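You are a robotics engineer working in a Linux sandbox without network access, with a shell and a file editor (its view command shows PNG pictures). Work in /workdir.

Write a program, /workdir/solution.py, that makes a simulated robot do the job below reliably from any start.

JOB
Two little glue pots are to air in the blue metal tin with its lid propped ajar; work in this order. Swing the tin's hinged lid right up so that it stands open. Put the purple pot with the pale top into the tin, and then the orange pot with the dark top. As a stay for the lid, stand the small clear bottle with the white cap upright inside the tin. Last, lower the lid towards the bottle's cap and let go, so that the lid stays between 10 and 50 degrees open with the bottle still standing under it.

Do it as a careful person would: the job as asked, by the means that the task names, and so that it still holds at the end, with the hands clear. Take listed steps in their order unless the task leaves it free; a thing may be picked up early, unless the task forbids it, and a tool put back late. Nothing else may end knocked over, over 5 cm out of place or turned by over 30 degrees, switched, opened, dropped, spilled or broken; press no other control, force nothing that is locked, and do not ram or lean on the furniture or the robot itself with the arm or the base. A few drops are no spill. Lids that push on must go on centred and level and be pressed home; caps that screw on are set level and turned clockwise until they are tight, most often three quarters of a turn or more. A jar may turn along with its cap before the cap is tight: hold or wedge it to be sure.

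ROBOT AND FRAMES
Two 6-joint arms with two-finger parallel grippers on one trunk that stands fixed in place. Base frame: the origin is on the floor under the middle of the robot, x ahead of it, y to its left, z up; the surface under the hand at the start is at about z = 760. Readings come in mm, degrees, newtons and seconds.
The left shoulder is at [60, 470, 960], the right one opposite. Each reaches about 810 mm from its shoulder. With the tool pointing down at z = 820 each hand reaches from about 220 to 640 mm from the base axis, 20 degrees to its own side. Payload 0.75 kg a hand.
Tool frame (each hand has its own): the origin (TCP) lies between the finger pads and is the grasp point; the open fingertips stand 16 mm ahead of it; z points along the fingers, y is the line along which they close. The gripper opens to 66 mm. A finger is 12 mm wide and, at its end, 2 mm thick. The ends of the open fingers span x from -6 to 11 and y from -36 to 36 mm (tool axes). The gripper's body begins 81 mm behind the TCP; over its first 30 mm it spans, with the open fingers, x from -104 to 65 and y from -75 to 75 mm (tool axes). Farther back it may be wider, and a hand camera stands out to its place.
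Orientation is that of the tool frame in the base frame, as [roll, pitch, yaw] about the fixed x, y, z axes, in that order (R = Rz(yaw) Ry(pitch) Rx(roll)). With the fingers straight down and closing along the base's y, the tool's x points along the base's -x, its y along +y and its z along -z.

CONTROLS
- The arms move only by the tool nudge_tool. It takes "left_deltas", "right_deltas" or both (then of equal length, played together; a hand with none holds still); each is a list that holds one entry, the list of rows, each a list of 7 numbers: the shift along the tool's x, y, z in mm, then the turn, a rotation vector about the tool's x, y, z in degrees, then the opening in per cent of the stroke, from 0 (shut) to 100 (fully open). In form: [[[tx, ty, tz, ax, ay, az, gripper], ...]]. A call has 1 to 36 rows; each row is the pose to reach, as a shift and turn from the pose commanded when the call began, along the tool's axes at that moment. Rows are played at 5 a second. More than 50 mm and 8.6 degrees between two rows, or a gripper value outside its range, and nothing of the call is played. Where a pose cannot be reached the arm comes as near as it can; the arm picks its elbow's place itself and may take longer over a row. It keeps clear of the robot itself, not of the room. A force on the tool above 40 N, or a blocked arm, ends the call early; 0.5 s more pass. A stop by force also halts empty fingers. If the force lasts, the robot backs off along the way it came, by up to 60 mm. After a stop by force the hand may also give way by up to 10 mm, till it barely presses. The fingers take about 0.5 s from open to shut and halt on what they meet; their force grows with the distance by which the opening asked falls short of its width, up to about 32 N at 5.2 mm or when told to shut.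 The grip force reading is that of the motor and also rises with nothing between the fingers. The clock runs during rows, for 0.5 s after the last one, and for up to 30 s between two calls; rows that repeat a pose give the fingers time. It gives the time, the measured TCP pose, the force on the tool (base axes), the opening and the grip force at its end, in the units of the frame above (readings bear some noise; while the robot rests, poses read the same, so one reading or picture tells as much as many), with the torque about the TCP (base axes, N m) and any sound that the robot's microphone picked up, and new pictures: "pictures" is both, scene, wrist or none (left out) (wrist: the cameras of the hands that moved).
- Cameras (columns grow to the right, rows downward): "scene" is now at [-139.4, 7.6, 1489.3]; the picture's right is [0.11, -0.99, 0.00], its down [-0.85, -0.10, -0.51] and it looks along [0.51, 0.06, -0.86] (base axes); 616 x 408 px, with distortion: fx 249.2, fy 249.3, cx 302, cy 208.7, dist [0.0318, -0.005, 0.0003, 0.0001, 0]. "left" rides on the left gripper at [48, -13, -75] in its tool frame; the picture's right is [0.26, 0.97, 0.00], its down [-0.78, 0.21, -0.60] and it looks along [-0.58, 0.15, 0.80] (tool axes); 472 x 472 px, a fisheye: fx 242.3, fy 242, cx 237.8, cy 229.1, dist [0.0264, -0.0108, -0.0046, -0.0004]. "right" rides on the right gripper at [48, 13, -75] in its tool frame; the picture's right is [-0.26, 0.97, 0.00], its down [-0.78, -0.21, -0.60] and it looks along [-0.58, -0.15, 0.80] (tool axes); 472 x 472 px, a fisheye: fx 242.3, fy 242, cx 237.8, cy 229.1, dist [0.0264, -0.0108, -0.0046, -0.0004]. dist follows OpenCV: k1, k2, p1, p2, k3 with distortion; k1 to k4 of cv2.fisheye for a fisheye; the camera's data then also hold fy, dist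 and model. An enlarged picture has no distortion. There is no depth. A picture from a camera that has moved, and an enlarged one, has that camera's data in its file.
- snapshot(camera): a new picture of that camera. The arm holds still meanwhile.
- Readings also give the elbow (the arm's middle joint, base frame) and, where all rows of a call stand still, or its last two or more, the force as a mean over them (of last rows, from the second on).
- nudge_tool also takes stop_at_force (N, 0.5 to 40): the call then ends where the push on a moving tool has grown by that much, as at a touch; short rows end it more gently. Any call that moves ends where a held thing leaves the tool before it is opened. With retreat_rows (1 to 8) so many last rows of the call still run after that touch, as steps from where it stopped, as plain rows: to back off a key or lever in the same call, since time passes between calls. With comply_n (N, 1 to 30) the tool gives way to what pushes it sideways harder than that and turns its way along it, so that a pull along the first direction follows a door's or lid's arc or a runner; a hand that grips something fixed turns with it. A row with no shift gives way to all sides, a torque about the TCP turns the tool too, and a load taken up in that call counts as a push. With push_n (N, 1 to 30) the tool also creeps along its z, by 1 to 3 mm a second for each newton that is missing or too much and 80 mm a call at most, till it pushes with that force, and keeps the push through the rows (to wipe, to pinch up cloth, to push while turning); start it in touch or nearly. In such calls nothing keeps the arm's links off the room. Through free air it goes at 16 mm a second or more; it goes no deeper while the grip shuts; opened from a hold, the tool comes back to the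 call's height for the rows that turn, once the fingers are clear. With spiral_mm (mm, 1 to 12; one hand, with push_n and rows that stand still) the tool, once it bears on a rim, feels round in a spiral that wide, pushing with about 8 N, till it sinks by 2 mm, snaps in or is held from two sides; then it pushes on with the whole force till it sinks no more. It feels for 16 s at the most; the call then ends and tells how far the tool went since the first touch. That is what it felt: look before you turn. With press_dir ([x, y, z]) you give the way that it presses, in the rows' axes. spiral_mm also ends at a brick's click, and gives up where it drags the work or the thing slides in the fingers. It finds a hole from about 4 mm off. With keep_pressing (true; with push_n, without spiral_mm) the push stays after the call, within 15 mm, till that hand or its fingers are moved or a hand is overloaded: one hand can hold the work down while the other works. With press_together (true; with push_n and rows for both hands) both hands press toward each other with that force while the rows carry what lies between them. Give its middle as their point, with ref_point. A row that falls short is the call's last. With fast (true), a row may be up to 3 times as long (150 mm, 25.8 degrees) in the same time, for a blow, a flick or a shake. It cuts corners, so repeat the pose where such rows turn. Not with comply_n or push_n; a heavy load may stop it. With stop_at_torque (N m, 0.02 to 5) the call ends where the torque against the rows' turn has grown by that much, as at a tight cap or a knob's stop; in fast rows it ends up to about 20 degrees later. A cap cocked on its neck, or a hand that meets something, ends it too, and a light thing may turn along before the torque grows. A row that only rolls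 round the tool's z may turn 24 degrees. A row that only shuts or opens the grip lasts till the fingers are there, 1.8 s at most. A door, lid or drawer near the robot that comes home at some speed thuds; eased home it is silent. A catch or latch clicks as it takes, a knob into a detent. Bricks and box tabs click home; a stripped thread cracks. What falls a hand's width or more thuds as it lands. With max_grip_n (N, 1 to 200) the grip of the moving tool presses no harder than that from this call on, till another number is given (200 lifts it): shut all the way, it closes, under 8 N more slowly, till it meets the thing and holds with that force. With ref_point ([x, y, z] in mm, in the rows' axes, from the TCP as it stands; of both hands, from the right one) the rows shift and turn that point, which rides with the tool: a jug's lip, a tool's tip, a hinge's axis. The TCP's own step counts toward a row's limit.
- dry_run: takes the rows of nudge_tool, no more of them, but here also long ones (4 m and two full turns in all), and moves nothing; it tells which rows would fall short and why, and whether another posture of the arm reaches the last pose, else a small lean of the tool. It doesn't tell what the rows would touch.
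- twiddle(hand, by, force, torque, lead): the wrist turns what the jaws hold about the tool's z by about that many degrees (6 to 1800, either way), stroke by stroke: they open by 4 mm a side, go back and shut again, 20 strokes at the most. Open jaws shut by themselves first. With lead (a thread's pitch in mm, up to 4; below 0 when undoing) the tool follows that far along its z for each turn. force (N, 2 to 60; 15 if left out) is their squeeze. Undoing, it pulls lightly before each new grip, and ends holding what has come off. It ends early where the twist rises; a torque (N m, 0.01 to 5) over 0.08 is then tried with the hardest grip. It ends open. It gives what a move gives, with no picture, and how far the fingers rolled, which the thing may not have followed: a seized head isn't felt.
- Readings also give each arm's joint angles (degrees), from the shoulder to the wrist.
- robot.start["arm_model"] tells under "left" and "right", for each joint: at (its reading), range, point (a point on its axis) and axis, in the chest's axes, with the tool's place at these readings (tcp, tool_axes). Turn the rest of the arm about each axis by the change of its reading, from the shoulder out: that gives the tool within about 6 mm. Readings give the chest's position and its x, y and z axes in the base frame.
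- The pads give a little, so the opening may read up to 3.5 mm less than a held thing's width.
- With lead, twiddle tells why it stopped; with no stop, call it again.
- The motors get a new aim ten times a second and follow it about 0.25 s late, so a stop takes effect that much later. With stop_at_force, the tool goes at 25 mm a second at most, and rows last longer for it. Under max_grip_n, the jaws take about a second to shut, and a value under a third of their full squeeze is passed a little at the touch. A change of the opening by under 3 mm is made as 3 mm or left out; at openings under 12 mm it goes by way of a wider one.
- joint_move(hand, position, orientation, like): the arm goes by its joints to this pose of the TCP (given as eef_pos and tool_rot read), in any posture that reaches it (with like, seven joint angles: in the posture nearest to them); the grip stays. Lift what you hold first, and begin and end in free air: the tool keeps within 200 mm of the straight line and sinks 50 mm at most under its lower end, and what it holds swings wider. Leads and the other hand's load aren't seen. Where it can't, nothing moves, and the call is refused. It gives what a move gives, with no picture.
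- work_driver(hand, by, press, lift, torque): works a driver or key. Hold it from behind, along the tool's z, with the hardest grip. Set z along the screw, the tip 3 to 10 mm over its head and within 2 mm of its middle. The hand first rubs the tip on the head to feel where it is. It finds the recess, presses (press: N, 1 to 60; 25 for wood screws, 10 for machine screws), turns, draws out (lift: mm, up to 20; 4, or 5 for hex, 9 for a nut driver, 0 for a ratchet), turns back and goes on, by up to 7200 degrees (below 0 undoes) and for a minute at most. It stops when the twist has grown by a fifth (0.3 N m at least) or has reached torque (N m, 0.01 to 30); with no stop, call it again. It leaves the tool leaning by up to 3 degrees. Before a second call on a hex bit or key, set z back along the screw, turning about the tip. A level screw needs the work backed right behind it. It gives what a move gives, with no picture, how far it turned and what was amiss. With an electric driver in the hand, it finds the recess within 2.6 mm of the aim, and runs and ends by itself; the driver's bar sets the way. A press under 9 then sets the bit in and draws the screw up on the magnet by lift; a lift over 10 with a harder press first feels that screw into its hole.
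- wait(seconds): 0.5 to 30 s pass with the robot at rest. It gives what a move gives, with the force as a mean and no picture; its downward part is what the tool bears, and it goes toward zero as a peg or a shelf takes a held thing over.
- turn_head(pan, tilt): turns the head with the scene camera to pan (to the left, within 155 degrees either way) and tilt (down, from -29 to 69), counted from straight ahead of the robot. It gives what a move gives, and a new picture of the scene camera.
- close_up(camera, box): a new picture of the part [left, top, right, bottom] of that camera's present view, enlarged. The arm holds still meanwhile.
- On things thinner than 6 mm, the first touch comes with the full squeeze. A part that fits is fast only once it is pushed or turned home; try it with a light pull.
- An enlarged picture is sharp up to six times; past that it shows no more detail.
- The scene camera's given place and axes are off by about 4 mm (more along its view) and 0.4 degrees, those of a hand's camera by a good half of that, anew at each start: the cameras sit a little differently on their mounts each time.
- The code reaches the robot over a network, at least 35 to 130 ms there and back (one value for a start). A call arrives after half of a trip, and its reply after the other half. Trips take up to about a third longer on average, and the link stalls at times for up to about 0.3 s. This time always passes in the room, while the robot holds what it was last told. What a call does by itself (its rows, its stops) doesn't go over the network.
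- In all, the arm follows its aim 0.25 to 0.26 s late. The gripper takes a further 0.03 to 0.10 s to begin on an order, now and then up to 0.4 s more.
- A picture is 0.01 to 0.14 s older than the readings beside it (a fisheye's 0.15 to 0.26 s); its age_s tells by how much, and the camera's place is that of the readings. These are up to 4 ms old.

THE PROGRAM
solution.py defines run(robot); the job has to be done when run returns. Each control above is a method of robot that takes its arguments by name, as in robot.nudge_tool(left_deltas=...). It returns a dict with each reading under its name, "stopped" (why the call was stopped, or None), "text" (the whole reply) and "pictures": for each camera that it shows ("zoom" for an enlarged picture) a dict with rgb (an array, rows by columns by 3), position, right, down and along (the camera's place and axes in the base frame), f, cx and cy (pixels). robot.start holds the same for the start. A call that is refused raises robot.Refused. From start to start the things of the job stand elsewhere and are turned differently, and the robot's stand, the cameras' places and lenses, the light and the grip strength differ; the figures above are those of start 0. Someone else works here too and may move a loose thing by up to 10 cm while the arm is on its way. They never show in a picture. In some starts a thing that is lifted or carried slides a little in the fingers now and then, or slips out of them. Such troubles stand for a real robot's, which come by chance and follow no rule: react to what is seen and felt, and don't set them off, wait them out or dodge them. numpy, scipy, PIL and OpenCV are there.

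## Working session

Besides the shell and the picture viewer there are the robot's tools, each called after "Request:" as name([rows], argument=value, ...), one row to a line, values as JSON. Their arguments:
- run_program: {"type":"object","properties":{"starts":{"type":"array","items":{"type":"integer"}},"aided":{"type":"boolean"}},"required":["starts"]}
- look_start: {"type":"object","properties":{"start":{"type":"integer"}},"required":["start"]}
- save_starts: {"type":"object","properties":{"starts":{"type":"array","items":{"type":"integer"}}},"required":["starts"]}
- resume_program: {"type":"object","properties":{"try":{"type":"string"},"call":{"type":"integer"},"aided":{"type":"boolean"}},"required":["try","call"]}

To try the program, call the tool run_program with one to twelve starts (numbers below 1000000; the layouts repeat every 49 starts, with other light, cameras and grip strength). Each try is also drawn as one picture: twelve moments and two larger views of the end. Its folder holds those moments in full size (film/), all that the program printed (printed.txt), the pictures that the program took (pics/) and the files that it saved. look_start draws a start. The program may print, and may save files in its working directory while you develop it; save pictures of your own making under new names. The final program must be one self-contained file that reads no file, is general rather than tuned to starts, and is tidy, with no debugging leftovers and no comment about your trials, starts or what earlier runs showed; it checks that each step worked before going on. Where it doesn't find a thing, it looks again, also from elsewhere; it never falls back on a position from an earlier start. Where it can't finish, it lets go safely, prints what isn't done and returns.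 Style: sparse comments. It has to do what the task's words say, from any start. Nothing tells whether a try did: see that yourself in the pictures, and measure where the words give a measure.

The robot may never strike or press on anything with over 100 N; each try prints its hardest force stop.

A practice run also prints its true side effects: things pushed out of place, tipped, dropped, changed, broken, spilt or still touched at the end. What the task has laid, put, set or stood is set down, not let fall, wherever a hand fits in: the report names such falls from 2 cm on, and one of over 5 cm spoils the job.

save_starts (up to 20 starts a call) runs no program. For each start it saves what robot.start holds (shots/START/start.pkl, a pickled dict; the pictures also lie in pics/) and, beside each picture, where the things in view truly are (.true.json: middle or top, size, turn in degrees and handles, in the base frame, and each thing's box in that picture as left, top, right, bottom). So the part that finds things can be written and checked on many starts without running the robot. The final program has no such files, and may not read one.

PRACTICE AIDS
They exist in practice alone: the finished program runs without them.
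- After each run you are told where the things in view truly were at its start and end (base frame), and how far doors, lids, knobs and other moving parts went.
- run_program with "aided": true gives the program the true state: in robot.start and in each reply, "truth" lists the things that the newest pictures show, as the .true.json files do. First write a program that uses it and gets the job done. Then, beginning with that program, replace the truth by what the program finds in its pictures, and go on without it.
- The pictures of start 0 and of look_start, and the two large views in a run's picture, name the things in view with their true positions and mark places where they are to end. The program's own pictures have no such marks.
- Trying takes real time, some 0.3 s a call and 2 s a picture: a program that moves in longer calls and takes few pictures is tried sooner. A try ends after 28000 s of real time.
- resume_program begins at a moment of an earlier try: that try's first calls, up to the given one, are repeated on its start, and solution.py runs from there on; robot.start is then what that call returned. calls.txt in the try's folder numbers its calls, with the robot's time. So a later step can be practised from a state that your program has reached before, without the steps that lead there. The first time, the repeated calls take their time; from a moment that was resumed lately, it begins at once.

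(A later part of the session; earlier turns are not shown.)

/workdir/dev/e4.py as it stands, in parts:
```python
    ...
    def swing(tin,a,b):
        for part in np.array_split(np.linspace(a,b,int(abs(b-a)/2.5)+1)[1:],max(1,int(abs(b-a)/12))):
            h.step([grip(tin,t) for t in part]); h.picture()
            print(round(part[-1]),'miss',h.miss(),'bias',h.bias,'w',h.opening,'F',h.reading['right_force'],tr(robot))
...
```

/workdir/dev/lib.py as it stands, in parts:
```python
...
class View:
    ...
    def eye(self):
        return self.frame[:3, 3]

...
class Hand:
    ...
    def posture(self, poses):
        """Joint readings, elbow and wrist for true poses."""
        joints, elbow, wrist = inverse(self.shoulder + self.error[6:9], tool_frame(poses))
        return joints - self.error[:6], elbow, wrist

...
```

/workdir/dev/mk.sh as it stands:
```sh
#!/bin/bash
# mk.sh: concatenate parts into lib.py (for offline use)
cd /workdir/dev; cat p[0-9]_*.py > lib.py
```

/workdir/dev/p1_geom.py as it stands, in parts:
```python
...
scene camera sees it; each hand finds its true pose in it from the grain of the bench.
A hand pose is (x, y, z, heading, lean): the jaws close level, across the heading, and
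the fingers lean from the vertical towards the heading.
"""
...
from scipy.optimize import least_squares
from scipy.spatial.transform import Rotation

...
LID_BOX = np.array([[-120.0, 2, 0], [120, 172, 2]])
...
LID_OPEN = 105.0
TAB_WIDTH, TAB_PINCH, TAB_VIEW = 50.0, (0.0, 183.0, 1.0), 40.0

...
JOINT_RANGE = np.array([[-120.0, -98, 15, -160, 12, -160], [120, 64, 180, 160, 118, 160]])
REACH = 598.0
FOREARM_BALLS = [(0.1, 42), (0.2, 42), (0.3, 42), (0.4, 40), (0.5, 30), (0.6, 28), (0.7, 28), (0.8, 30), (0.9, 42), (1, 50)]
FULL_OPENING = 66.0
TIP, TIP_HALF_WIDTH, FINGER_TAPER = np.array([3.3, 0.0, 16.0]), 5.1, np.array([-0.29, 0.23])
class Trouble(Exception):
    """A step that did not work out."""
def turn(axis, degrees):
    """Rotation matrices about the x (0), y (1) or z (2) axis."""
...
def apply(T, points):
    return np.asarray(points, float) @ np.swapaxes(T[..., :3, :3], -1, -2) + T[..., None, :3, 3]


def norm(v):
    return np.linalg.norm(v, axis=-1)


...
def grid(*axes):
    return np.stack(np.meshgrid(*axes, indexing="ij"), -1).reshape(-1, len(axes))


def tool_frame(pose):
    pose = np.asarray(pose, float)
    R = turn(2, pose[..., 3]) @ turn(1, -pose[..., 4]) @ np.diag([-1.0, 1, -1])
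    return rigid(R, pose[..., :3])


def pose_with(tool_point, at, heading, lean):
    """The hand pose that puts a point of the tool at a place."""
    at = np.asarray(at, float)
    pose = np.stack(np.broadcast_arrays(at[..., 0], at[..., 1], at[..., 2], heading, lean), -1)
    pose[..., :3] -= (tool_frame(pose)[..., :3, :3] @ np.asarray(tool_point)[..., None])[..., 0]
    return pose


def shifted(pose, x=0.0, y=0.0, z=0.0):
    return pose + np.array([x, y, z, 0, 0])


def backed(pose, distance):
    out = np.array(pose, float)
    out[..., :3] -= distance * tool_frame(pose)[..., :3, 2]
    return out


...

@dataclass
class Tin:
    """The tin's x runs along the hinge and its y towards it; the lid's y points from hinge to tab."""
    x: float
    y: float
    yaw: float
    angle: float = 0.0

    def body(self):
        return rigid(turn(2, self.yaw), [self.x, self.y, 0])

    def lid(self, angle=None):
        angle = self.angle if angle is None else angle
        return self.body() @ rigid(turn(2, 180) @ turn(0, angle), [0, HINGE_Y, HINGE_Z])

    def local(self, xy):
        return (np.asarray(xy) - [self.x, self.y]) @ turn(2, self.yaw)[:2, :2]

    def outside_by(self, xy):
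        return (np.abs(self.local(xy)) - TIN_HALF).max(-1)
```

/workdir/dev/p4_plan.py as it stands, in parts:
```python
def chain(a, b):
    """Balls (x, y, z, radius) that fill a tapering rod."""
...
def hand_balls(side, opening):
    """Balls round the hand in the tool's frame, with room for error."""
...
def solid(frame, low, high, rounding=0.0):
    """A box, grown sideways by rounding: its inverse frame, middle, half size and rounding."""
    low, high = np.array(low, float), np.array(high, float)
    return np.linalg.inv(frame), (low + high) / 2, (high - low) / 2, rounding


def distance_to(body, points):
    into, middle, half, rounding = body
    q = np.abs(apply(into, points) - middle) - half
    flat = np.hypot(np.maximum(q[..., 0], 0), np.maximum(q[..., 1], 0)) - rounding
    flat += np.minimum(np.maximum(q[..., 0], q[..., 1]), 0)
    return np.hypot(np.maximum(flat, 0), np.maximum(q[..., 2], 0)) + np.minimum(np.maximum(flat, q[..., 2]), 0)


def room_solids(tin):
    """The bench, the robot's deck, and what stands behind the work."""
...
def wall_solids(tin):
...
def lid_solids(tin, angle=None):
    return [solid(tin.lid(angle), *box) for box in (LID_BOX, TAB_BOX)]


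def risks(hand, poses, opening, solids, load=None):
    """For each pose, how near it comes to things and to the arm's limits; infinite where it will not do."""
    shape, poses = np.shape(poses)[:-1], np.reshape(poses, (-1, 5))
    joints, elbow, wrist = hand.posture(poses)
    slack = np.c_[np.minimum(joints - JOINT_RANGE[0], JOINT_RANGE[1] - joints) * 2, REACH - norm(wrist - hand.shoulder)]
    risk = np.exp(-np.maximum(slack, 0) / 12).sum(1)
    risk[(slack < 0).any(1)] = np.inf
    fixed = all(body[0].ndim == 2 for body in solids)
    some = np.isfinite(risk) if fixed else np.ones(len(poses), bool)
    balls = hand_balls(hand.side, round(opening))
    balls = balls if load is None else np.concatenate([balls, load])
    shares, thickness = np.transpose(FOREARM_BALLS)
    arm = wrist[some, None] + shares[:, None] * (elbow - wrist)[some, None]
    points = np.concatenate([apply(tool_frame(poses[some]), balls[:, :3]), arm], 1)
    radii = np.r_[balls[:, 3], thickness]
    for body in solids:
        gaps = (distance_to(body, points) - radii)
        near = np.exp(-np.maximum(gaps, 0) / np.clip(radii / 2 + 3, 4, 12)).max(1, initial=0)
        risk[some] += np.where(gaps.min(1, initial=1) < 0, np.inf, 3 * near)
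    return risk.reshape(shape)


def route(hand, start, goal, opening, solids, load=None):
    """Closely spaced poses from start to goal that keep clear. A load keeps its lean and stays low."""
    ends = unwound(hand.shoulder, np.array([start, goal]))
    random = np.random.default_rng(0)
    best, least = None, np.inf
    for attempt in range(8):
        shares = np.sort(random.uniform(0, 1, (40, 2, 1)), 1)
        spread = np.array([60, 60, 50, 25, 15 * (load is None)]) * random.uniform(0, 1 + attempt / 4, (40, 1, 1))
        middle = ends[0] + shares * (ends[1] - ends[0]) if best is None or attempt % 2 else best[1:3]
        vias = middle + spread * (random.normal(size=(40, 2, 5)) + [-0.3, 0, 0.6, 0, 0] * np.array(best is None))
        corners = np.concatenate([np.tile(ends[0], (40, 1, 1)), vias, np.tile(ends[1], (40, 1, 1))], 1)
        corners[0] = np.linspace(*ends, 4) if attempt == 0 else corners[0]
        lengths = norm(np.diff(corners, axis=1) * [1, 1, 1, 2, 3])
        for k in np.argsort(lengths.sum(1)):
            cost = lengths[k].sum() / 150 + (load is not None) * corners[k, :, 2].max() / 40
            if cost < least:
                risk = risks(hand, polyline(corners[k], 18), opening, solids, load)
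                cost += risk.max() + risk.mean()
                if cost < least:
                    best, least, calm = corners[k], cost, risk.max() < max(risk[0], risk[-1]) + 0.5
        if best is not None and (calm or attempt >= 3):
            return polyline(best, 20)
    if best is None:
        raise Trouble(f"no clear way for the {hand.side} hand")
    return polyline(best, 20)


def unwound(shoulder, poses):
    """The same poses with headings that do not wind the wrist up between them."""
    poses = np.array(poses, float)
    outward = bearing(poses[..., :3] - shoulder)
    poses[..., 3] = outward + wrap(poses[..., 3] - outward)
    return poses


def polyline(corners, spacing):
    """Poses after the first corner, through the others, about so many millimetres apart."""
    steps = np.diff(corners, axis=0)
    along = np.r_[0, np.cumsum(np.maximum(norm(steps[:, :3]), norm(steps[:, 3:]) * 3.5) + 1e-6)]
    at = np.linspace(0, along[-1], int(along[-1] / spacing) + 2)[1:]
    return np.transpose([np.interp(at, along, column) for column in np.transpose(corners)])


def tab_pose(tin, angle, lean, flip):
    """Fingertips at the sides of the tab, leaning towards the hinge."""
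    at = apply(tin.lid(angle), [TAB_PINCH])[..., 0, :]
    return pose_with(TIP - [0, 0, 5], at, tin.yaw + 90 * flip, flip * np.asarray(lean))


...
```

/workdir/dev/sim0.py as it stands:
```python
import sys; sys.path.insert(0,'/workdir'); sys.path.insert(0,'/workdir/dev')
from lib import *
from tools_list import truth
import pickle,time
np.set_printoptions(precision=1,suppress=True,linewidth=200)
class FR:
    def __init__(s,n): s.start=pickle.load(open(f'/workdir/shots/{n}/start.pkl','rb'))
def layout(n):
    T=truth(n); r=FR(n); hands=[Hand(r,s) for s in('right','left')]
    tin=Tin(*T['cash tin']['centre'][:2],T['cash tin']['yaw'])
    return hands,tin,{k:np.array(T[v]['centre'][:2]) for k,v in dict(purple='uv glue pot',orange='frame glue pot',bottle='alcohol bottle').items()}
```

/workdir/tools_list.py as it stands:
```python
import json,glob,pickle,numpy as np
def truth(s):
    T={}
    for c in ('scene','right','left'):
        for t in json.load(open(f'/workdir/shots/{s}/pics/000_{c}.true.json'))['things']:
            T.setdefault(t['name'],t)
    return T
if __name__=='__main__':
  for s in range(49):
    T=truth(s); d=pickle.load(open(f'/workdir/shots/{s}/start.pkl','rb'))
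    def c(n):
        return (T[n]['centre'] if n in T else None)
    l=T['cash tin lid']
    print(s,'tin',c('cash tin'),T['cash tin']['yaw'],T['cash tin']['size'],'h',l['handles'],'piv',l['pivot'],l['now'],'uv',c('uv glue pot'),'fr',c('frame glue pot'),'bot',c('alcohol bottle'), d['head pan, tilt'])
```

```bash
cd /workdir/dev; python - <<'E'
s=open('p1_geom.py').read()
s=s.replace('''A hand pose is (x, y, z, heading, lean): the jaws close level, across the heading, and
the fingers lean from the vertical towards the heading.''','''A hand pose is (x, y, z, heading, lean, tilt): the jaws close across the heading, and the
fingers lean from the vertical towards the heading and tilt to its left.''')
s=s.replace("R = turn(2, pose[..., 3]) @ turn(1, -pose[..., 4]) @ np.diag([-1.0, 1, -1])","R = turn(2, pose[..., 3]) @ turn(1, -pose[..., 4]) @ turn(0, pose[..., 5]) @ np.diag([-1.0, 1, -1])")
s=s.replace("def pose_with(tool_point, at, heading, lean):","def pose_with(tool_point, at, heading, lean, tilt=0.0):")
s=s.replace("at[..., 2], heading, lean), -1)","at[..., 2], heading, lean, tilt), -1)")
s=s.replace("np.array([x, y, z, 0, 0])","np.array([x, y, z, 0, 0, 0])")
s=s.replace("(0.0, 183.0, 1.0)","(0.0, 183.5, 1.0)")
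open('p1_geom.py','w').write(s)
s=open('p4_plan.py').read()
s=s.replace("np.reshape(poses, (-1, 5))","np.reshape(poses, (-1, 6))")
s=s.replace("15 * (load is None)])","15 * (load is None), 0])").replace("size=(40, 2, 5)) + [-0.3, 0, 0.6, 0, 0]","size=(40, 2, 6)) + [-0.3, 0, 0.6, 0, 0, 0]").replace("[1, 1, 1, 2, 3]","[1, 1, 1, 2, 3, 3]")
s=s[:s.index("def tab_pose")]+'''@dataclass
class Swing:
    """A way of moving the lid with the fingertips at the sides of its tab, about which they pivot."""
    hand: Hand
    flip: int
    tilt: float
    angles: np.ndarray = None
    leans: np.ndarray = None
    cost: float = np.inf

    def pose(self, tin, angle, lean=None, out=0.0):
        if lean is None:
            order = np.argsort(self.angles)
            lean = np.interp(angle, self.angles[order], self.leans[order])
        at = apply(tin.lid(angle), [np.add(TAB_PINCH, [0, out, 0])])[..., 0, :]
        return pose_with(TIP - [0, 0, 5], at, tin.yaw + 90 * self.flip, self.flip * lean, self.tilt)

    def way_in(self, tin, angle, lean=None):
        """From the pose for looking at the tab to the pose for pinching it."""
        beside = self.pose(tin, angle, lean, out=10)
        return np.array([backed(beside, TAB_VIEW), backed(beside, TAB_VIEW / 2), beside, self.pose(tin, angle, lean)])

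    def plan(self, tin, end, solids):
        """Choose the lean at each angle so that the arm stays clear and moves smoothly."""
        angles = np.linspace(tin.angle, end, int(abs(end - tin.angle) / 5) + 2)
        leans = np.arange(-84.0, 100, 4)
        angle, lean = grid(angles, leans).T
        poses, askew = self.pose(tin, angle, lean), np.abs(lean + angle - 90)
        solids = solids + wall_solids(tin)

        def plate(angle):
            return [solid(tin.lid(angle), LID_BOX[0], LID_BOX[1] - [0, 5, 0])]

        cost = risks(self.hand, poses, TAB_WIDTH, solids + plate(angle)) + (np.maximum(askew - 60, 0) / 35) ** 2
        cost = np.where(askew > 128, np.inf, cost).reshape(len(angles), -1)
        for k in (0, -1):
            cost[k] += 3 * risks(self.hand, self.way_in(tin, angles[k], leans), FULL_OPENING, solids + plate(angles[k])).max(0)
        joints = self.hand.posture(poses)[0].reshape(len(angles), len(leans), 6)
        total, trail = cost[0], []
        for k in range(1, len(angles)):
            swept = np.abs(joints[k][:, None] - joints[k - 1]).max(-1)
            pivot = (leans[:, None] + angles[k]) - (leans + angles[k - 1])
            options = total + (swept / 14) ** 2 + (pivot / 14) ** 2 + np.where(swept > 28, np.inf, 0)
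            trail.append(options.argmin(1))
            total = options.min(1) + cost[k]
        picks = [total.argmin()]
        for back in trail[::-1]:
            picks.append(back[picks[-1]])
        cost = total.min() / len(angles) + (self.tilt / 6) ** 2 + 0.2 * (self.flip * leans[picks].mean() < 0)
        return replace(self, angles=angles, leans=leans[picks[::-1]], cost=cost)


def plan_swings(hands, tin, end, solids):
    """All the ways there are of taking the lid to an angle, the best first."""
    swings = []
    for hand in hands:
        away = np.sign(tin.local(hand.shoulder[:2])[0])
        swings += [Swing(hand, flip, tilt * away * flip).plan(tin, end, solids) for flip in (1, -1) for tilt in (0, 4, 8)]
    return sorted((swing for swing in swings if np.isfinite(swing.cost)), key=lambda swing: swing.cost)
'''
open('p4_plan.py','w').write(s)
E
./mk.sh
cat > t6.py <<'E'
from sim0 import *
for n in range(49):
    hands,tin,P=layout(n); t0=time.time()
    S=room_solids(tin)+[solid(np.eye(4),[*P[k],760],[*P[k],h],17) for k,h in(('purple',778),('orange',778),('bottle',859))]
    out=plan_swings(hands,tin,104,S)
    if out and out[0].cost<1.9: continue
    o=out[0]; w=o.hand.posture(o.pose(tin,o.angles))
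    print(n,int(tin.yaw),' '.join(f'{o.hand.side[0]}{o.flip:+d}/{o.tilt:.0f}:{o.cost:.1f}' for o in out[:4]),o.leans[::3].astype(int),'reach %.0f q4 %.0f'%(norm(w[2]-o.hand.shoulder).max(),w[0][:,4].min()),f'{time.time()-t0:.1f}s')
E
python t6.py
```

```text
17 56 r+1/-4:2.0 r-1/4:2.2 r+1/-8:3.1 r-1/8:3.3 [12  8 -4 -4  0 12 28 40] reach 593 q4 81 0.9s
33 103 r+1/-0:2.9 l-1/-4:3.1 r-1/4:3.1 l+1/4:3.3 [-36 -36 -36 -36 -36 -36 -36 -36] reach 587 q4 53 0.9s
```

```bash
cd /workdir/dev; python - <<'E'
s=open('p4_plan.py').read()
old=s[s.index("    fixed = all(body"):s.index("def route(")]
new='''    some = np.flatnonzero(np.isfinite(risk))
    balls = hand_balls(hand.side, round(opening))
    balls = balls if load is None else np.concatenate([balls, load])
    shares, thickness = np.transpose(FOREARM_BALLS)
    arm = wrist[some, None] + shares[:, None] * (elbow - wrist)[some, None]
    points = np.concatenate([apply(tool_frame(poses[some]), balls[:, :3]), arm], 1)
    radii = np.r_[balls[:, 3], thickness]
    for into, *size in solids:
        gaps = distance_to(apply(into if into.ndim == 2 else into[some], points), *size) - radii
        clear = gaps.min(1) > 0
        near = (np.maximum(gaps, 0) / np.clip(radii / 2 + 3, 4, 12)).min(1)
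        risk[some] += np.where(clear, 3 * np.exp(-near), np.inf)
        some, points = some[clear], points[clear]
    return risk.reshape(shape)


'''
s=s.replace(old,new)
s=s.replace('''def distance_to(body, points):
    into, middle, half, rounding = body
    q = np.abs(apply(into, points) - middle) - half
''','''def distance_to(points, middle, half, rounding):
    q = np.abs(points - middle) - half
''')
s+='''

@dataclass
class Thing:
    """An upright cylinder; foot is the middle of its base."""
    name: str
    height: float
    grip_height: float
    grip_depth: float
    foot: np.ndarray = None

    def solid(self, foot=None):
        foot = self.foot if foot is None else foot
        return solid(np.eye(4), foot, foot + [0, 0, self.height], THING_RADIUS)

    def pose(self, foot, heading, lean):
        return pose_with(TIP - [0, 0, self.grip_depth], foot + [0, 0, self.grip_height], heading, lean)

    def load(self, lean):
        """Balls round the thing in the frame of the tool that holds it."""
        balls = chain((0, 0, 10, 23), (0, 0, self.height - 8, 23))
        into_tool = np.linalg.inv(tool_frame(self.pose(np.zeros(3), 0, lean)))
        return np.c_[apply(into_tool, balls[:, :3]), balls[:, 3]]

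    def stances(self, hand, feet, opening, rise, solids):
        """Least risk and its heading, by lean and foot, of coming down on the thing from above."""
        headings = np.arange(0, 360, 15.0)
        poses = self.pose(feet[:, None], headings, CARRY_LEANS[:, None, None])
        risk = risks(hand, poses, opening, solids)
        for share in (1, 0.66, 0.33):
            some = np.isfinite(risk)
            risk[some] = np.maximum(risk[some], risks(hand, shifted(poses[some], z=share * rise), opening, solids))
        return risk.min(-1) + (CARRY_LEANS[:, None] / 30) ** 2 + 0.3 * (CARRY_LEANS[:, None] < 0), headings[risk.argmin(-1)]
'''
open('p4_plan.py','w').write(s)
s=open('p1_geom.py').read()
s=s.replace("TAB_WIDTH,","THING_RADIUS = 17.0\nCARRY_LEANS = np.array([-30.0, -15, 0, 10, 20, 28, 35, 42])\nTAB_WIDTH,")
open('p1_geom.py','w').write(s)
E
./mk.sh
cat > t7.py <<'E'
from sim0 import *
for n in range(49):
    hands,tin,P=layout(n); t0=time.time(); tin.angle=105
    TH=[Thing('purple',18,11.5,7),Thing('orange',18,11.5,7),Thing('bottle',99,57,12)]
    for t in TH: t.foot=np.r_[P[t.name],760]
    line=f'{n} {int(tin.yaw)} '
    for t in TH:
        S=wall_solids(tin)+lid_solids(tin)+room_solids(tin)
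        line+=' | '+t.name[0]
        for h in hands:
            pk,_=t.stances(h,t.foot[None],66,60,S+[o.solid() for o in TH if o is not t])
            if t.name=='orange': line+=f' {h.side[0]} {pk.min():.1f}/{(pk+pl_[h.side].min(1,keepdims=True)).min():.1f}'; continue
            loc=grid(np.arange(-90,91,22.5),np.arange(-54,55,18) if t.name!='bottle' else np.arange(-54,19,18),[762])
            pl,_=t.stances(h,apply(tin.body(),loc),48,90,S)
            if h is hands[0]: pl_={}
            pl_[h.side]=pl
            line+=f' {h.side[0]} {pk.min():.1f}+{pl.min():.1f}/{(pk+pl).min():.1f}'
    print(line.replace('inf','-'),f'{time.time()-t0:.0f}s')
E
python t7.py
```

```text
0 -14  | p r 1.4+1.4/2.8 l -+6.1/- | o r 1.3/2.7 l -/- | b r -+0.2/- l 0.9+1.8/2.7 2s
1 5  | p r 1.3+1.4/2.7 l -+10.6/- | o r 1.1/2.5 l -/- | b r -+0.2/- l 2.6+2.5/5.4 1s
2 0  | p r 1.5+2.7/4.5 l 3.5+2.3/5.9 | o r 1.1/4.1 l -/- | b r -+0.6/- l 1.8+0.3/3.9 1s
3 -96  | p r 1.1+1.3/2.4 l -+4.5/- | o r 1.9/3.6 l -/- | b r 2.4+0.1/3.1 l 0.4+1.2/1.6 2s
4 11  | p r 1.1+2.3/3.5 l -+6.9/- | o r 2.8/5.1 l -/- | b r -+0.3/- l 5.2+1.3/7.6 1s
5 -41  | p r 1.2+1.7/2.9 l -+8.8/- | o r 1.5/3.2 l -/- | b r 3.0+0.2/4.7 l 1.1+1.8/3.2 2s
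6 81  | p r 1.2+1.2/2.4 l -+-/- | o r 1.3/2.6 l -/- | b r 4.2+0.1/4.9 l 0.2+5.5/7.0 2s
7 -12  | p r 1.3+1.6/3.0 l -+3.4/- | o r 2.6/5.2 l -/- | b r -+0.2/- l 4.6+0.8/6.8 1s
8 136  | p r 1.2+7.2/8.4 l -+4.3/- | o r 2.8/11.3 l -/- | b r 7.3+1.0/11.5 l 0.1+0.7/0.9 1s
9 -126  | p r 1.5+3.5/5.1 l 1.7+1.8/3.5 | o r 1.2/4.9 l 5.1/9.8 | b r -+0.7/- l 0.0+0.3/0.4 1s
10 162  | p r 1.2+7.1/8.6 l -+2.7/- | o r 1.5/9.1 l -/- | b r 7.5+1.0/10.6 l 0.2+0.6/0.7 1s
11 63  | p r 1.2+1.3/2.5 l -+-/- | o r 1.2/2.5 l -/- | b r -+0.1/- l 1.0+3.4/5.0 1s
12 173  | p r 2.4+3.7/6.3 l -+3.0/- | o r 2.2/6.1 l -/- | b r 3.6+0.6/5.3 l 0.2+0.7/0.9 1s
13 -36  | p r 1.2+2.0/3.1 l -+4.2/- | o r 1.2/3.1 l -/- | b r -+0.3/- l 3.4+0.9/5.6 1s
14 -171  | p r 4.9+1.4/12.8 l -+7.0/- | o r 1.2/2.6 l -/- | b r 1.6+0.2/2.9 l 0.0+1.6/2.1 1s
15 28  | p r 1.2+1.4/2.5 l -+-/- | o r 1.2/2.6 l -/- | b r -+0.1/- l 2.5+-/- 1s
16 24  | p r 1.1+1.4/2.5 l -+-/- | o r 1.6/3.0 l -/- | b r -+0.1/- l 0.1+-/- 1s
17 56  | p r 1.3+1.4/2.7 l -+-/- | o r 1.2/2.6 l -/- | b r -+0.1/- l 1.8+4.7/6.9 1s
18 -161  | p r 1.1+2.0/3.1 l -+4.3/- | o r 2.3/4.3 l -/- | b r -+0.3/- l 0.0+1.2/1.4 1s
19 13  | p r 1.2+1.4/2.6 l -+-/- | o r 1.7/3.1 l -/- | b r -+0.2/- l 1.6+4.2/5.7 1s
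20 -116  | p r 1.8+1.5/3.3 l -+2.4/- | o r 6.1/11.3 l -/- | b r -+0.2/- l 0.1+0.5/0.5 1s
21 -85  | p r 1.1+1.3/2.4 l -+5.7/- | o r 1.8/3.1 l -/- | b r 3.0+0.1/5.5 l 0.0+1.5/1.8 2s
22 84  | p r 1.2+1.3/2.5 l -+5.3/- | o r 2.3/4.0 l -/- | b r -+0.1/- l 0.1+1.6/1.9 1s
23 -10  | p r 1.1+1.6/2.7 l -+3.5/- | o r 2.8/5.4 l -/- | b r -+0.2/- l -+0.7/- 1s
24 -25  | p r 1.8+1.7/3.6 l -+4.2/- | o r 1.8/3.7 l -/- | b r -+0.2/- l 2.4+1.1/4.6 1s
25 170  | p r 1.3+1.3/2.6 l -+-/- | o r 2.8/4.5 l -/- | b r 1.4+0.1/2.6 l 0.0+4.5/5.9 1s
26 -143  | p r 1.1+2.3/3.4 l -+3.6/- | o r 1.2/3.5 l -/- | b r -+0.5/- l 0.0+0.7/0.8 1s
27 170  | p r 2.9+1.8/6.6 l -+7.1/- | o r 1.1/2.9 l -/- | b r 2.7+0.2/4.8 l 0.0+1.8/2.3 1s
28 109  | p r 3.2+1.9/5.9 l -+-/- | o r 3.3/6.5 l -/- | b r 3.1+0.2/4.5 l 0.1+3.2/4.2 1s
29 -146  | p r 1.3+1.3/2.5 l -+-/- | o r 4.8/7.5 l -/- | b r 0.6+0.1/1.3 l 0.1+3.6/4.5 2s
30 36  | p r 1.3+1.3/2.7 l -+-/- | o r 1.3/2.6 l -/- | b r 4.7+0.1/6.9 l 0.7+-/- 2s
31 66  | p r 1.2+1.3/2.6 l -+-/- | o r 1.1/2.5 l -/- | b r -+0.1/- l 1.1+2.1/3.4 1s
32 165  | p r 1.2+1.3/2.5 l -+-/- | o r 1.2/2.5 l -/- | b r 0.6+0.1/1.0 l 0.2+5.0/6.5 2s
33 103  | p r 1.1+4.5/6.1 l -+2.2/- | o r 1.1/6.1 l -/- | b r -+0.8/- l 0.2+0.5/0.7 1s
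34 -87  | p r 1.5+1.3/2.8 l -+2.4/- | o r 1.1/2.4 l -/- | b r 4.9+0.1/6.7 l 0.2+0.4/0.6 2s
35 61  | p r 1.2+1.2/2.4 l -+-/- | o r 1.1/2.4 l -/- | b r -+0.1/- l 1.9+2.8/5.5 1s
36 115  | p r 1.6+1.6/3.2 l -+-/- | o r 2.8/5.6 l -/- | b r 1.3+0.2/2.4 l 0.0+4.2/5.0 2s
37 -121  | p r 1.2+1.3/2.5 l -+3.2/- | o r 2.5/4.2 l -/- | b r 6.0+0.1/8.8 l 0.0+0.9/1.0 2s
38 57  | p r 1.5+1.2/2.7 l -+-/- | o r 1.1/2.4 l -/- | b r -+0.1/- l 1.2+8.8/11.2 2s
39 98  | p r 2.7+1.8/5.3 l -+-/- | o r -/- l -/- | b r 4.9+0.2/7.6 l 0.0+3.4/4.4 1s
40 95  | p r 1.4+1.5/2.8 l -+6.7/- | o r 2.4/4.6 l -/- | b r 4.9+0.2/7.5 l 0.0+1.8/2.2 1s
41 162  | p r 1.1+2.0/3.2 l -+9.5/- | o r 1.1/3.2 l -/- | b r 1.6+0.3/3.0 l 0.1+2.3/2.8 1s
42 -178  | p r 1.2+1.3/2.5 l -+-/- | o r 2.6/5.1 l -/- | b r 1.1+0.1/2.3 l 0.0+6.1/7.5 2s
43 18  | p r 1.2+1.3/2.5 l -+-/- | o r 1.2/2.5 l -/- | b r -+0.1/- l 0.3+-/- 1s
44 56  | p r 1.5+1.4/2.8 l -+-/- | o r 1.2/2.5 l -/- | b r -+0.1/- l 1.8+4.4/6.4 1s
45 63  | p r 1.5+1.5/3.0 l -+-/- | o r 1.1/2.7 l -/- | b r -+0.1/- l 1.1+7.2/9.5 1s
46 97  | p r 1.3+2.5/3.8 l -+3.3/- | o r 1.6/4.0 l -/- | b r -+0.4/- l 0.3+0.8/1.1 1s
47 -80  | p r 1.3+1.3/2.6 l -+8.8/- | o r 1.1/2.4 l -/- | b r 2.0+0.1/2.3 l 0.4+1.8/2.3 2s
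48 19  | p r 1.1+-/- l 1.8+1.4/3.7 | o r 2.6/- l 5.2/10.3 | b r -+5.7/- l 0.0+0.1/0.1 2s
```

```bash
cd /workdir/dev; python - <<'E'
s=open('p4_plan.py').read()
s=s[:s.index("    def stances(self")]+'''
@dataclass
class Stance:
    """Where a hand holds a thing that stands on its foot, and the way in to there."""
    foot: np.ndarray
    way: np.ndarray
    cost: float


def way_down(pose, rise, slant):
    """Poses that end at a grip, coming along the fingers if slant, else from above."""
    near = shifted(pose, z=8)
    far = backed(near, rise) if slant else shifted(near, z=rise)
    return np.array([far, (2 * far + near) / 3, (far + 2 * near) / 3, near, pose])


def stances(hand, thing, feet, in_tin, solids):
    """The best stance for each lean and foot."""
    opening, rise = (RELEASE_OPENING, 85) if in_tin else (FULL_OPENING, 45 + thing.height / 4)
    poses = thing.pose(feet[:, None], np.arange(0, 360, 15.0), CARRY_LEANS[:, None, None])
    at_grip = risks(hand, poses, opening, solids)
    some = np.isfinite(at_grip)
    best = np.full(at_grip.shape[:2], Stance(None, None, np.inf))
    for slant in (False,) if in_tin else (False, True):
        cost = at_grip + (CARRY_LEANS[:, None, None] / 30) ** 2 + 0.3 * (CARRY_LEANS[:, None, None] < 0)
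        above = risks(hand, way_down(poses[some], rise, slant)[:3], opening, solids).max(0)
        cost[some] += np.maximum(above - at_grip[some], 0)
        for i, j in np.argwhere(cost.min(-1) < costs(best) - 0.1):
            k = cost[i, j].argmin()
            best[i, j] = Stance(feet[j], way_down(poses[i, j, k], rise, slant), cost[i, j, k])
    return best


costs = np.vectorize(lambda stance: stance.cost, otypes=[float])


@dataclass
class Carry:
    hand: Hand
    take: Stance
    leave: Stance
    cost: float


def plan_carries(hands, thing, solids, tin_feet, bench_feet):
    """Ways of getting a thing into the tin, or else to a place from where it can be, the best first."""
    take = {hand: stances(hand, thing, thing.foot[None], False, solids) for hand in hands}
    leave = {hand: stances(hand, thing, tin_feet, True, solids) for hand in hands}

    def options(ends, onward):
        found = []
        for hand in hands:
            total = costs(take[hand]) + costs(ends[hand]) + onward
            found += [Carry(hand, take[hand][i, 0], ends[hand][i, j], total[i, j])
                      for i, j in enumerate(total.argmin(1)) if np.isfinite(total[i, j])]
        return found

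    carries = options(leave, 0)
    if min((carry.cost for carry in carries), default=np.inf) > 8 and len(bench_feet):
        stop = {hand: stances(hand, thing, bench_feet, False, solids) for hand in hands}
        onward = np.min([costs(stop[hand]) + costs(leave[hand]).min(1, keepdims=True) for hand in hands], (0, 1))
        carries += options(stop, onward + 5 + norm(bench_feet - thing.foot) / 200)
    return sorted(carries, key=lambda carry: carry.cost)
'''
open('p4_plan.py','w').write(s)
s=open('p1_geom.py').read()
s=s.replace("[-30.0, -15, 0, 10, 20, 28, 35, 42]","[-30.0, -15, 0, 10, 20, 28, 35, 42, 55]").replace("FULL_OPENING = 66.0","FULL_OPENING, RELEASE_OPENING = 66.0, 48.0")
open('p1_geom.py','w').write(s)
E
./mk.sh
cat > t7.py <<'E'
from sim0 import *
for n in range(49):
    hands,tin,P=layout(n); t0=time.time(); tin.angle=105
    TH=[Thing('purple',18,11.5,7),Thing('orange',18,11.5,7),Thing('bottle',99,57,12)]
    for t in TH: t.foot=np.r_[P[t.name],760]
    line=f'{n} {int(tin.yaw)} '; worst=0
    for t in TH:
      for leg in range(2):
        S=wall_solids(tin)+lid_solids(tin)+room_solids(tin)+[o.solid() for o in TH if o is not t]
        def free(F): return F[np.all([norm(F[:,:2]-o.foot[:2])>50 for o in TH if o is not t],0)]
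        loc=grid(np.arange(-90,91,22.5),np.arange(-54,55,18) if t.name!='bottle' else np.arange(-54,19,18),[762])
        B=grid(np.arange(275,480,40),tin.y+np.arange(-300,301,40),[760]); B=free(B[tin.outside_by(B[:,:2])>45])
        C=plan_carries(hands,t,S,free(apply(tin.body(),loc)),B)
        if not C: line+=' | NONE'; worst=99; break
        c=C[0]; t.foot=c.leave.foot; worst=max(worst,c.cost)
        try:
            r=route(c.hand,c.take.way[0],c.leave.way[0],34,S,t.load(c.take.way[0,4])); rr=f'z{r[:,2].max():.0f} n{len(r)}'
        except Trouble: rr='NOROUTE'; worst=99
        line+=f' | {t.name[0]} {c.hand.side[0]} {c.cost:.1f} L{c.take.way[0,4]:.0f} {rr}'
        if t.foot[2]>761: break
        line+=f' via{t.foot[:2]}'
    if worst>6: print(line,f'{time.time()-t0:.0f}s')
E
python t7.py
```

```text
1 5  | p r 2.7 L0 z905 n19 | o r 4.6 L10 z888 n21 | b l 5.6 L-30 NOROUTE 2s
4 11  | p r 3.5 L0 z904 n15 | o r 6.2 L20 z905 n12 | b l 8.0 L-30 NOROUTE 1s
7 -12  | p r 3.0 L0 z905 n37 | o r 6.2 L-15 z885 n17 | b l 5.4 L-30 NOROUTE 2s
8 136  | p r 8.4 L0 NOROUTE | o r 11.3 L-15 NOROUTE | b l 4.7 L28 z935 n18 7s
10 162  | p r 8.8 L10 z1054 n39 | o r 15.3 L0 z990 n27 via[275.  32.] | o l 5.8 L20 z925 n17 | b l 1.4 L10 z920 n6 8s
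12 173  | p r 6.6 L-15 NOROUTE | o r 9.3 L20 NOROUTE | b l 1.1 L0 z920 n35 5s
13 -36  | p r 3.1 L0 z887 n18 | o r 4.6 L10 z905 n14 | b l 8.6 L-30 z981 n62 7s
14 -171  | p r 12.8 L-30 NOROUTE | o r 2.7 L0 z993 n41 | b r 2.9 L28 z928 n23 5s
15 28  | p r 2.5 L0 z904 n17 | o r 4.7 L10 z888 n15 | b l 11.1 L-30 z897 n7 via[275. 121.] | b r 2.3 L20 z936 n37 6s
16 24  | p r 2.5 L0 z905 n19 | o r 4.7 L0 z895 n35 | b l 7.6 L0 z899 n7 via[275. 116.] | b r 1.8 L20 z1104 n51 7s
17 56  | p r 2.7 L0 z905 n32 | o r 4.0 L0 z895 n15 | b l 6.9 L-30 z928 n21 1s
18 -161  | p r 3.1 L0 z1052 n45 | o r 7.4 L20 z993 n40 | b l 1.7 L10 z921 n16 2s
19 13  | p r 2.6 L0 z905 n32 | o r 5.5 L20 z905 n12 | b l 9.8 L-15 NOROUTE via[275. -77.] | b r 1.1 L0 z919 n6 7s
20 -116  | p r 3.3 L0 z895 n18 | o r 12.2 L-30 z895 n23 | b l 1.6 L20 z935 n13 4s
23 -10  | p r 2.7 L0 z888 n25 | o r 6.3 L-15 z885 n35 | b l 6.0 L-30 NOROUTE 2s
24 -25  | p r 3.6 L0 z887 n45 | o r 4.7 L10 z905 n22 | b l 6.2 L-15 NOROUTE 2s
25 170  | p r 2.6 L0 z1052 n37 | o r 5.8 L10 NOROUTE | b r 2.7 L28 z937 n22 2s
27 170  | p r 6.6 L-15 NOROUTE | o r 4.6 L10 NOROUTE | b l 3.1 L20 z921 n19 2s
28 109  | p r 5.8 L0 NOROUTE | o r 7.5 L-15 z932 n17 | b r 4.9 L28 z925 n29 2s
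29 -146  | p r 2.6 L0 z903 n29 | o r 8.5 L-15 z1090 n40 | b r 1.5 L20 z921 n14 5s
30 36  | p r 2.7 L0 z905 n15 | o r 4.2 L0 z893 n16 | b r 7.4 L35 NOROUTE 2s
33 103  | p r 6.1 L0 z897 n29 | o r 8.4 L20 z921 n17 | b l 0.7 L0 z920 n24 4s
36 115  | p r 3.2 L0 z1015 n39 | o r 6.4 L-15 z962 n33 | b r 2.6 L20 z930 n28 2s
38 57  | p r 2.7 L0 z904 n17 | o r 4.1 L0 z904 n19 | b l 8.8 L20 z902 n8 via[275.  93.] | b r 1.3 L10 NOROUTE 7s
39 98  | p r 5.3 L0 z1093 n50 | o r 13.0 L-30 NOROUTE | b r 7.7 L42 z944 n20 5s
42 -178  | p r 2.5 L0 z992 n52 | o r 6.2 L-15 NOROUTE | b r 2.1 L20 z921 n11 3s
43 18  | p r 2.5 L0 z904 n13 | o r 4.7 L10 z905 n22 | b l 8.1 L0 z899 n8 via[275. 112.] | b r 1.8 L20 z936 n30 7s
44 56  | p r 2.8 L0 z904 n17 | o r 4.5 L0 z887 n25 | b l 6.4 L-30 z928 n21 1s
45 63  | p r 3.0 L0 z904 n14 | o r 4.4 L0 z904 n17 | b l 8.6 L10 z922 n15 via[275.  74.] | b r 1.3 L10 NOROUTE 6s
46 97  | p r 3.8 L0 z984 n39 | o r 6.5 L10 z905 n29 | b l 1.1 L10 z920 n6 1s
48 19  | p l 3.7 L10 z905 n15 | o l 11.7 L42 z875 n27 | b l 0.3 L0 NOROUTE 6s
```

```bash
cd /workdir/dev; python - <<'E'
s=open('p4_plan.py').read()
s=s.replace("def risks(hand, poses, opening, solids, load=None):","def risks(hand, poses, opening, solids, load=None, least_radius=0.0):")
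s=s.replace("radii = np.r_[balls[:, 3], thickness]","radii = np.maximum(np.r_[balls[:, 3], thickness], least_radius)")
old=s[s.index("def route("):s.index("def unwound")]
new='''def route(hand, start, goal, opening, solids, load=None):
    """Closely spaced poses from start to goal that keep clear. A load keeps its lean and stays low."""
    def risk(poses):
        return risks(hand, poses, opening, solids, load, TRAVEL_RADIUS)

    path = unwound(hand.shoulder, [start, goal])
    straight = risk(polyline(path, 15))
    if straight.max() < min(max(straight[0], straight[-1]) + 0.5, 20):
        return polyline(path, 20)
    random, rounds = np.random.default_rng(0), 0
    for attempt in range(8):
        spread = np.array([90, 90, 70, 40, 25 * (load is None), 0]) * (0.4 if rounds else 1 + attempt / 5)
        count = 250 if rounds else 700 * (1 + attempt)
        line = polyline(path, 10)
        nodes = line[random.integers(len(line), size=count)] + spread * random.random((count, 1)) * random.normal(size=(count, 6))
        nodes = np.concatenate([path, nodes[risk(nodes) < 8]])
        near = cKDTree(nodes * POSE_SCALE).query(nodes * POSE_SCALE, min(9, len(nodes)))[1]
        pairs = np.r_[np.c_[np.repeat(near[:, 0], near.shape[1]), near.ravel()], grid(*[np.arange(len(path))] * 2)]
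        a, b = np.unique(np.sort(pairs[pairs[:, 0] != pairs[:, 1]]), axis=0).T
        lengths = norm((nodes[b] - nodes[a]) * POSE_SCALE)
        counts = (lengths // 18 + 1).astype(int)
        edge = np.repeat(np.arange(len(a)), counts)
        share = (np.arange(len(edge)) - (np.cumsum(counts) - counts)[edge] + 0.5) / counts[edge]
        poses = nodes[a[edge]] + share[:, None] * (nodes[b] - nodes[a])[edge]
        toll = 1 + 1.5 * risk(poses) + (load is not None) * np.maximum(poses[:, 2] - path[[0, -1], 2].max(), 0) / 30
        cost = np.bincount(edge, toll) * lengths / counts + 5
        free = np.isfinite(cost)
        graph = csr_matrix((cost[free], (a[free], b[free])), shape=(len(nodes),) * 2)
        total, before = dijkstra(graph, False, len(path) - 1, return_predecessors=True)
        if np.isfinite(total[0]):
            order = [0]
            while before[order[-1]] >= 0:
                order.append(before[order[-1]])
            path, rounds = nodes[order], rounds + 1
        if rounds == 3 or (attempt == 2 and not rounds):
            break
    if not rounds:
        raise Trouble(f"no clear way for the {hand.side} hand")
    return polyline(path, 20)


'''
s=s.replace(old,new)
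s=s.replace("np.cumsum(np.maximum(norm(steps[:, :3]), norm(steps[:, 3:]) * 3.5) + 1e-6)","np.cumsum(np.maximum(norm(steps[:, :3]), norm(steps[:, 3:]) * 3) + 1e-6)")
s=s[:s.index("@dataclass\nclass Stance:")]+'''@dataclass
class Stances:
    """Ways down to a grip on a thing, each with the thing's foot and a cost."""
    feet: np.ndarray
    ways: np.ndarray
    costs: np.ndarray

    def __getitem__(self, index):
        return Stances(self.feet[index], self.ways[index], self.costs[index])

    def leaning(self, lean):
        return self[self.ways[:, 0, 4] == lean]


def stances(hand, thing, feet, in_tin, solids):
    opening, rise = (RELEASE_OPENING, 85) if in_tin else (FULL_OPENING, 45 + thing.height / 4)
    index, heading, lean = grid(np.arange(len(feet)), np.arange(0, 360, 15), CARRY_LEANS).T
    feet = feet[index.astype(int)]
    poses = unwound(hand.shoulder, thing.pose(feet, heading, lean))
    risk = risks(hand, poses, opening, solids)
    feet, poses, risk = (part[np.isfinite(risk)] for part in (feet, poses, risk))
    awkward = (poses[:, 4] / 30) ** 2 + (hand.posture(poses)[0][:, 5] / 130) ** 2
    near, options = shifted(poses, z=8), []
    for far in [shifted(near, z=rise)] + [backed(near, rise)] * (not in_tin):
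        ways = np.stack([far, (2 * far + near) / 3, (far + 2 * near) / 3, near, poses], 1)
        worst = np.maximum(risks(hand, far, opening, solids, None, TRAVEL_RADIUS), risks(hand, ways[:, 1:3], opening, solids).max(1))
        options.append((feet, ways, np.maximum(risk, worst) + awkward))
    found = Stances(*map(np.concatenate, zip(*options)))
    return found[np.isfinite(found.costs)]


@dataclass
class Carry:
    hand: Hand
    take: Stances
    leave: Stances
    cost: float


def pair_up(hand, takes, leaves):
    """For each lean, the take and the leave that go best together."""
    carries = []
    for lean in CARRY_LEANS:
        a, b = takes.leaning(lean), leaves.leaning(lean)
        total = a.costs[:, None] + b.costs + (np.subtract.outer(a.ways[:, 0, 3], b.ways[:, 0, 3]) / 100) ** 2
        if np.isfinite(total).any():
            i, j = np.unravel_index(total.argmin(), total.shape)
            carries.append(Carry(hand, a[i], b[j], total[i, j]))
    return carries


def plan_carries(hands, thing, solids, tin_feet, bench_feet):
    """Ways of getting a thing into the tin, or else to a place from where it can be, the best first."""
    takes = {hand: stances(hand, thing, thing.foot[None], False, solids) for hand in hands}
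    leaves = {hand: stances(hand, thing, tin_feet, True, solids) for hand in hands}
    carries = [carry for hand in hands for carry in pair_up(hand, takes[hand], leaves[hand])]
    if min((carry.cost for carry in carries), default=np.inf) > 9:
        for foot in bench_feet:
            stops = {hand: stances(hand, thing, foot[None], False, solids) for hand in hands}
            onward = min((c.cost for hand in hands for c in pair_up(hand, stops[hand], leaves[hand])), default=np.inf)
            extra = onward + 3 + norm(foot - thing.foot) / 200
            carries += [replace(c, cost=c.cost + extra) for hand in hands for c in pair_up(hand, takes[hand], stops[hand])]
    return sorted((carry for carry in carries if np.isfinite(carry.cost)), key=lambda carry: carry.cost)
'''
open('p4_plan.py','w').write(s)
s=open('p1_geom.py').read()
s=s.replace("REACH = 598.0","REACH = 598.0\nTRAVEL_RADIUS = 9.0\nPOSE_SCALE = np.array([1, 1, 1, 1.5, 2.5, 2.5])")
s=s.replace("from scipy.spatial.transform","from scipy.sparse import csr_matrix\nfrom scipy.sparse.csgraph import dijkstra\nfrom scipy.spatial import cKDTree\nfrom scipy.spatial.transform")
open('p1_geom.py','w').write(s)
s=open('t7.py').read()
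s=s.replace('''        c=C[0]; t.foot=c.leave.foot; worst=max(worst,c.cost)
        try:
            r=route(c.hand,c.take.way[0],c.leave.way[0],34,S,t.load(c.take.way[0,4])); rr=f'z{r[:,2].max():.0f} n{len(r)}'
        except Trouble: rr='NOROUTE'; worst=99
''','''        for c in C[:6]:
          try:
            r=route(c.hand,c.take.ways[0],c.leave.ways[0],34,S,t.load(c.take.ways[0,4])); rr=f'z{r[:,2].max():.0f} n{len(r)} k{risks(c.hand,r,34,S,t.load(r[0,4])).max():.1f}'; break
          except Trouble: line+=' X'; worst=99; rr='NOROUTE'
        t.foot=c.leave.feet; worst=max(worst,c.cost,r[:,2].max()-950)
''').replace("c.take.way[0,4]","c.take.ways[0,4]").replace("worst>6","worst>7.5")
open('t7.py','w').write(s)
E
./mk.sh; time python t7.py
```

```text
1 5  | p r 3.8 L0 z896 n13 k0.4 | o r 4.8 L10 z876 n16 k2.9 | b l 9.0 L-30 z930 n19 k1.1 7s
2 0  | p r 5.0 L10 z888 n11 k0.5 | o r 6.1 L20 z876 n16 k2.6 | b l 4.5 L-15 z968 n28 k2.0 4s
4 11  | p r 4.2 L0 z885 n13 k0.8 | o r 6.3 L20 z884 n11 k0.7 | b l 10.5 L-30 z897 n5 k0.2 via[355. 263.] | b l 3.0 L0 z934 n23 k1.4 7s
7 -12  | p r 3.7 L10 z881 n11 k0.8 | o r 8.2 L-15 z885 n16 k0.7 | b l 8.6 L-30 z897 n4 k0.2 via[355. 233.] | b l 1.2 L10 z923 n21 k1.2 8s
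8 136  | p r 9.5 L0 z946 n28 kinf | o r 12.2 L-15 z1058 n25 kinf | b l 5.6 L28 z927 n9 k1.0 7s
10 162  | p r 9.5 L10 z922 n28 k1.2 | o r 14.5 L0 z924 n23 k2.0 via[275.  32.] | o l 6.1 L20 z880 n11 k0.9 | b l 1.8 L10 z917 n6 k1.9 9s
12 173  | p r 7.3 L-15 z896 n30 k0.7 | o r 10.4 L20 z1061 n28 k2.0 | b l 1.4 L0 z922 n5 k1.0 6s
13 -36  | p r 3.7 L0 z876 n14 k2.3 | o r 5.3 L10 z881 n13 k0.9 | b l 10.6 L42 z941 n15 k1.7 8s
14 -171  | p r 13.6 L-30 z890 n36 k2.5 | o r 3.1 L0 z883 n34 k0.7 | b l 2.8 L20 z917 n8 k1.5 7s
15 28  | p r 3.4 L0 z888 n17 k0.7 | o r 4.9 L10 z887 n14 k0.6 | b l 10.5 L-30 z887 n6 k0.1 via[275. 121.] | b r 3.4 L20 z928 n25 k0.9 8s
17 56  | p r 3.5 L0 z884 n14 k1.0 | o r 4.6 L10 z893 n16 k0.5 | b l 10.8 L-30 z895 n6 k1.6 via[275. 120.] | b r 3.5 L20 z937 n25 k1.2 8s
19 13  | p r 3.6 L0 z894 n13 k0.4 | o r 6.0 L20 z895 n11 k0.3 | b l 10.0 L28 z908 n21 k0.7 via[ 275. -117.] | b r 1.0 L0 z916 n5 k1.9 9s
20 -116  | p r 4.8 L10 z893 n19 k0.3 | o r 13.1 L-30 z875 n21 k1.5 | b l 1.1 L0 z926 n11 k1.1 6s
23 -10  | p r 3.6 L0 z876 n15 k2.3 | o r 7.0 L10 z876 n15 k1.1 | b l 8.9 L-30 z897 n6 k0.2 via[355. 276.] | b l 1.2 L0 z931 n26 k1.1 8s
24 -25  | p r 4.5 L10 z895 n16 k0.4 | o r 5.7 L0 z876 n13 k1.1 | b l 8.8 L42 z937 n23 k1.2 4s
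25 170  | p r 2.9 L0 z885 n29 k1.1 | o r 5.9 L10 z1065 n26 k3.1 | b r 3.8 L28 z917 n10 k1.8 4s
27 170  | p r 7.6 L-15 z1001 n32 k2.9 | o r 4.0 L0 z901 n33 k1.1 | b l 3.5 L20 z917 n9 k1.6 4s
28 109  | p r 7.9 L-15 z895 n29 k1.4 | o r 7.6 L-15 z881 n15 k1.7 | b r 6.1 L28 z917 n8 k1.7 4s
29 -146  | p r 3.3 L0 z888 n16 k0.5 | o r 9.3 L-15 z967 n29 k3.8 | b r 1.5 L20 z917 n9 k2.0 7s
30 36  | p r 3.5 L0 z880 n14 k0.8 | o r 4.6 L0 z882 n10 k0.8 | b r 7.7 L35 z951 n35 k1.7 6s
32 165  | p r 2.7 L0 z888 n32 k1.3 | o r 4.3 L0 z965 n34 k1.1 | b r 1.2 L10 z917 n7 k1.7 6s
33 103  | p r 6.5 L-15 z884 n17 k1.1 | o r 11.2 L28 z879 n18 k1.2 | b l 0.8 L0 z916 n6 k2.3 6s
38 57  | p r 3.4 L0 z893 n12 k0.5 | o r 4.6 L0 z887 n13 k0.5 | b l 7.2 L20 z895 n6 k1.1 via[275.  93.] | b r 1.4 L10 z1080 n30 k5.1 9s
39 98  | p r 6.0 L10 z886 n26 k1.6 | o r 13.6 L-30 z1056 n29 k3.5 | b l 4.7 L28 z917 n11 k1.8 5s
41 162  | p r 3.5 L0 z894 n33 k0.9 | o r 6.4 L-15 z1046 n30 k2.1 | b l 3.8 L20 z917 n8 k3.0 4s
42 -178  | p r 2.9 L0 z881 n31 k1.2 | o r 8.1 L-15 z1015 n29 k0.9 | b r 2.1 L20 z917 n12 k1.7 5s
44 56  | p r 3.7 L0 z884 n11 k0.8 | o r 4.3 L10 z889 n17 k0.5 | b l 10.1 L-30 z895 n6 k1.5 via[275. 114.] | b r 2.9 L20 z924 n32 k1.0 9s
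45 63  | p r 3.6 L0 z879 n11 k1.0 | o r 4.7 L0 z889 n17 k1.5 | b l 7.2 L10 z898 n15 k0.3 via[275.  74.] | b r 1.6 L10 z1006 n30 k0.3 10s
48 19  | p l 3.8 L10 z887 n15 k0.4 | o r 13.4 L-15 z837 n11 k0.2 via[275. -32.] | o l 4.3 L0 z894 n14 k0.4 | b l 1.0 L0 z969 n22 k1.3 9s
real	4m43.454s
user	4m34.134s
sys	0m6.974s
```

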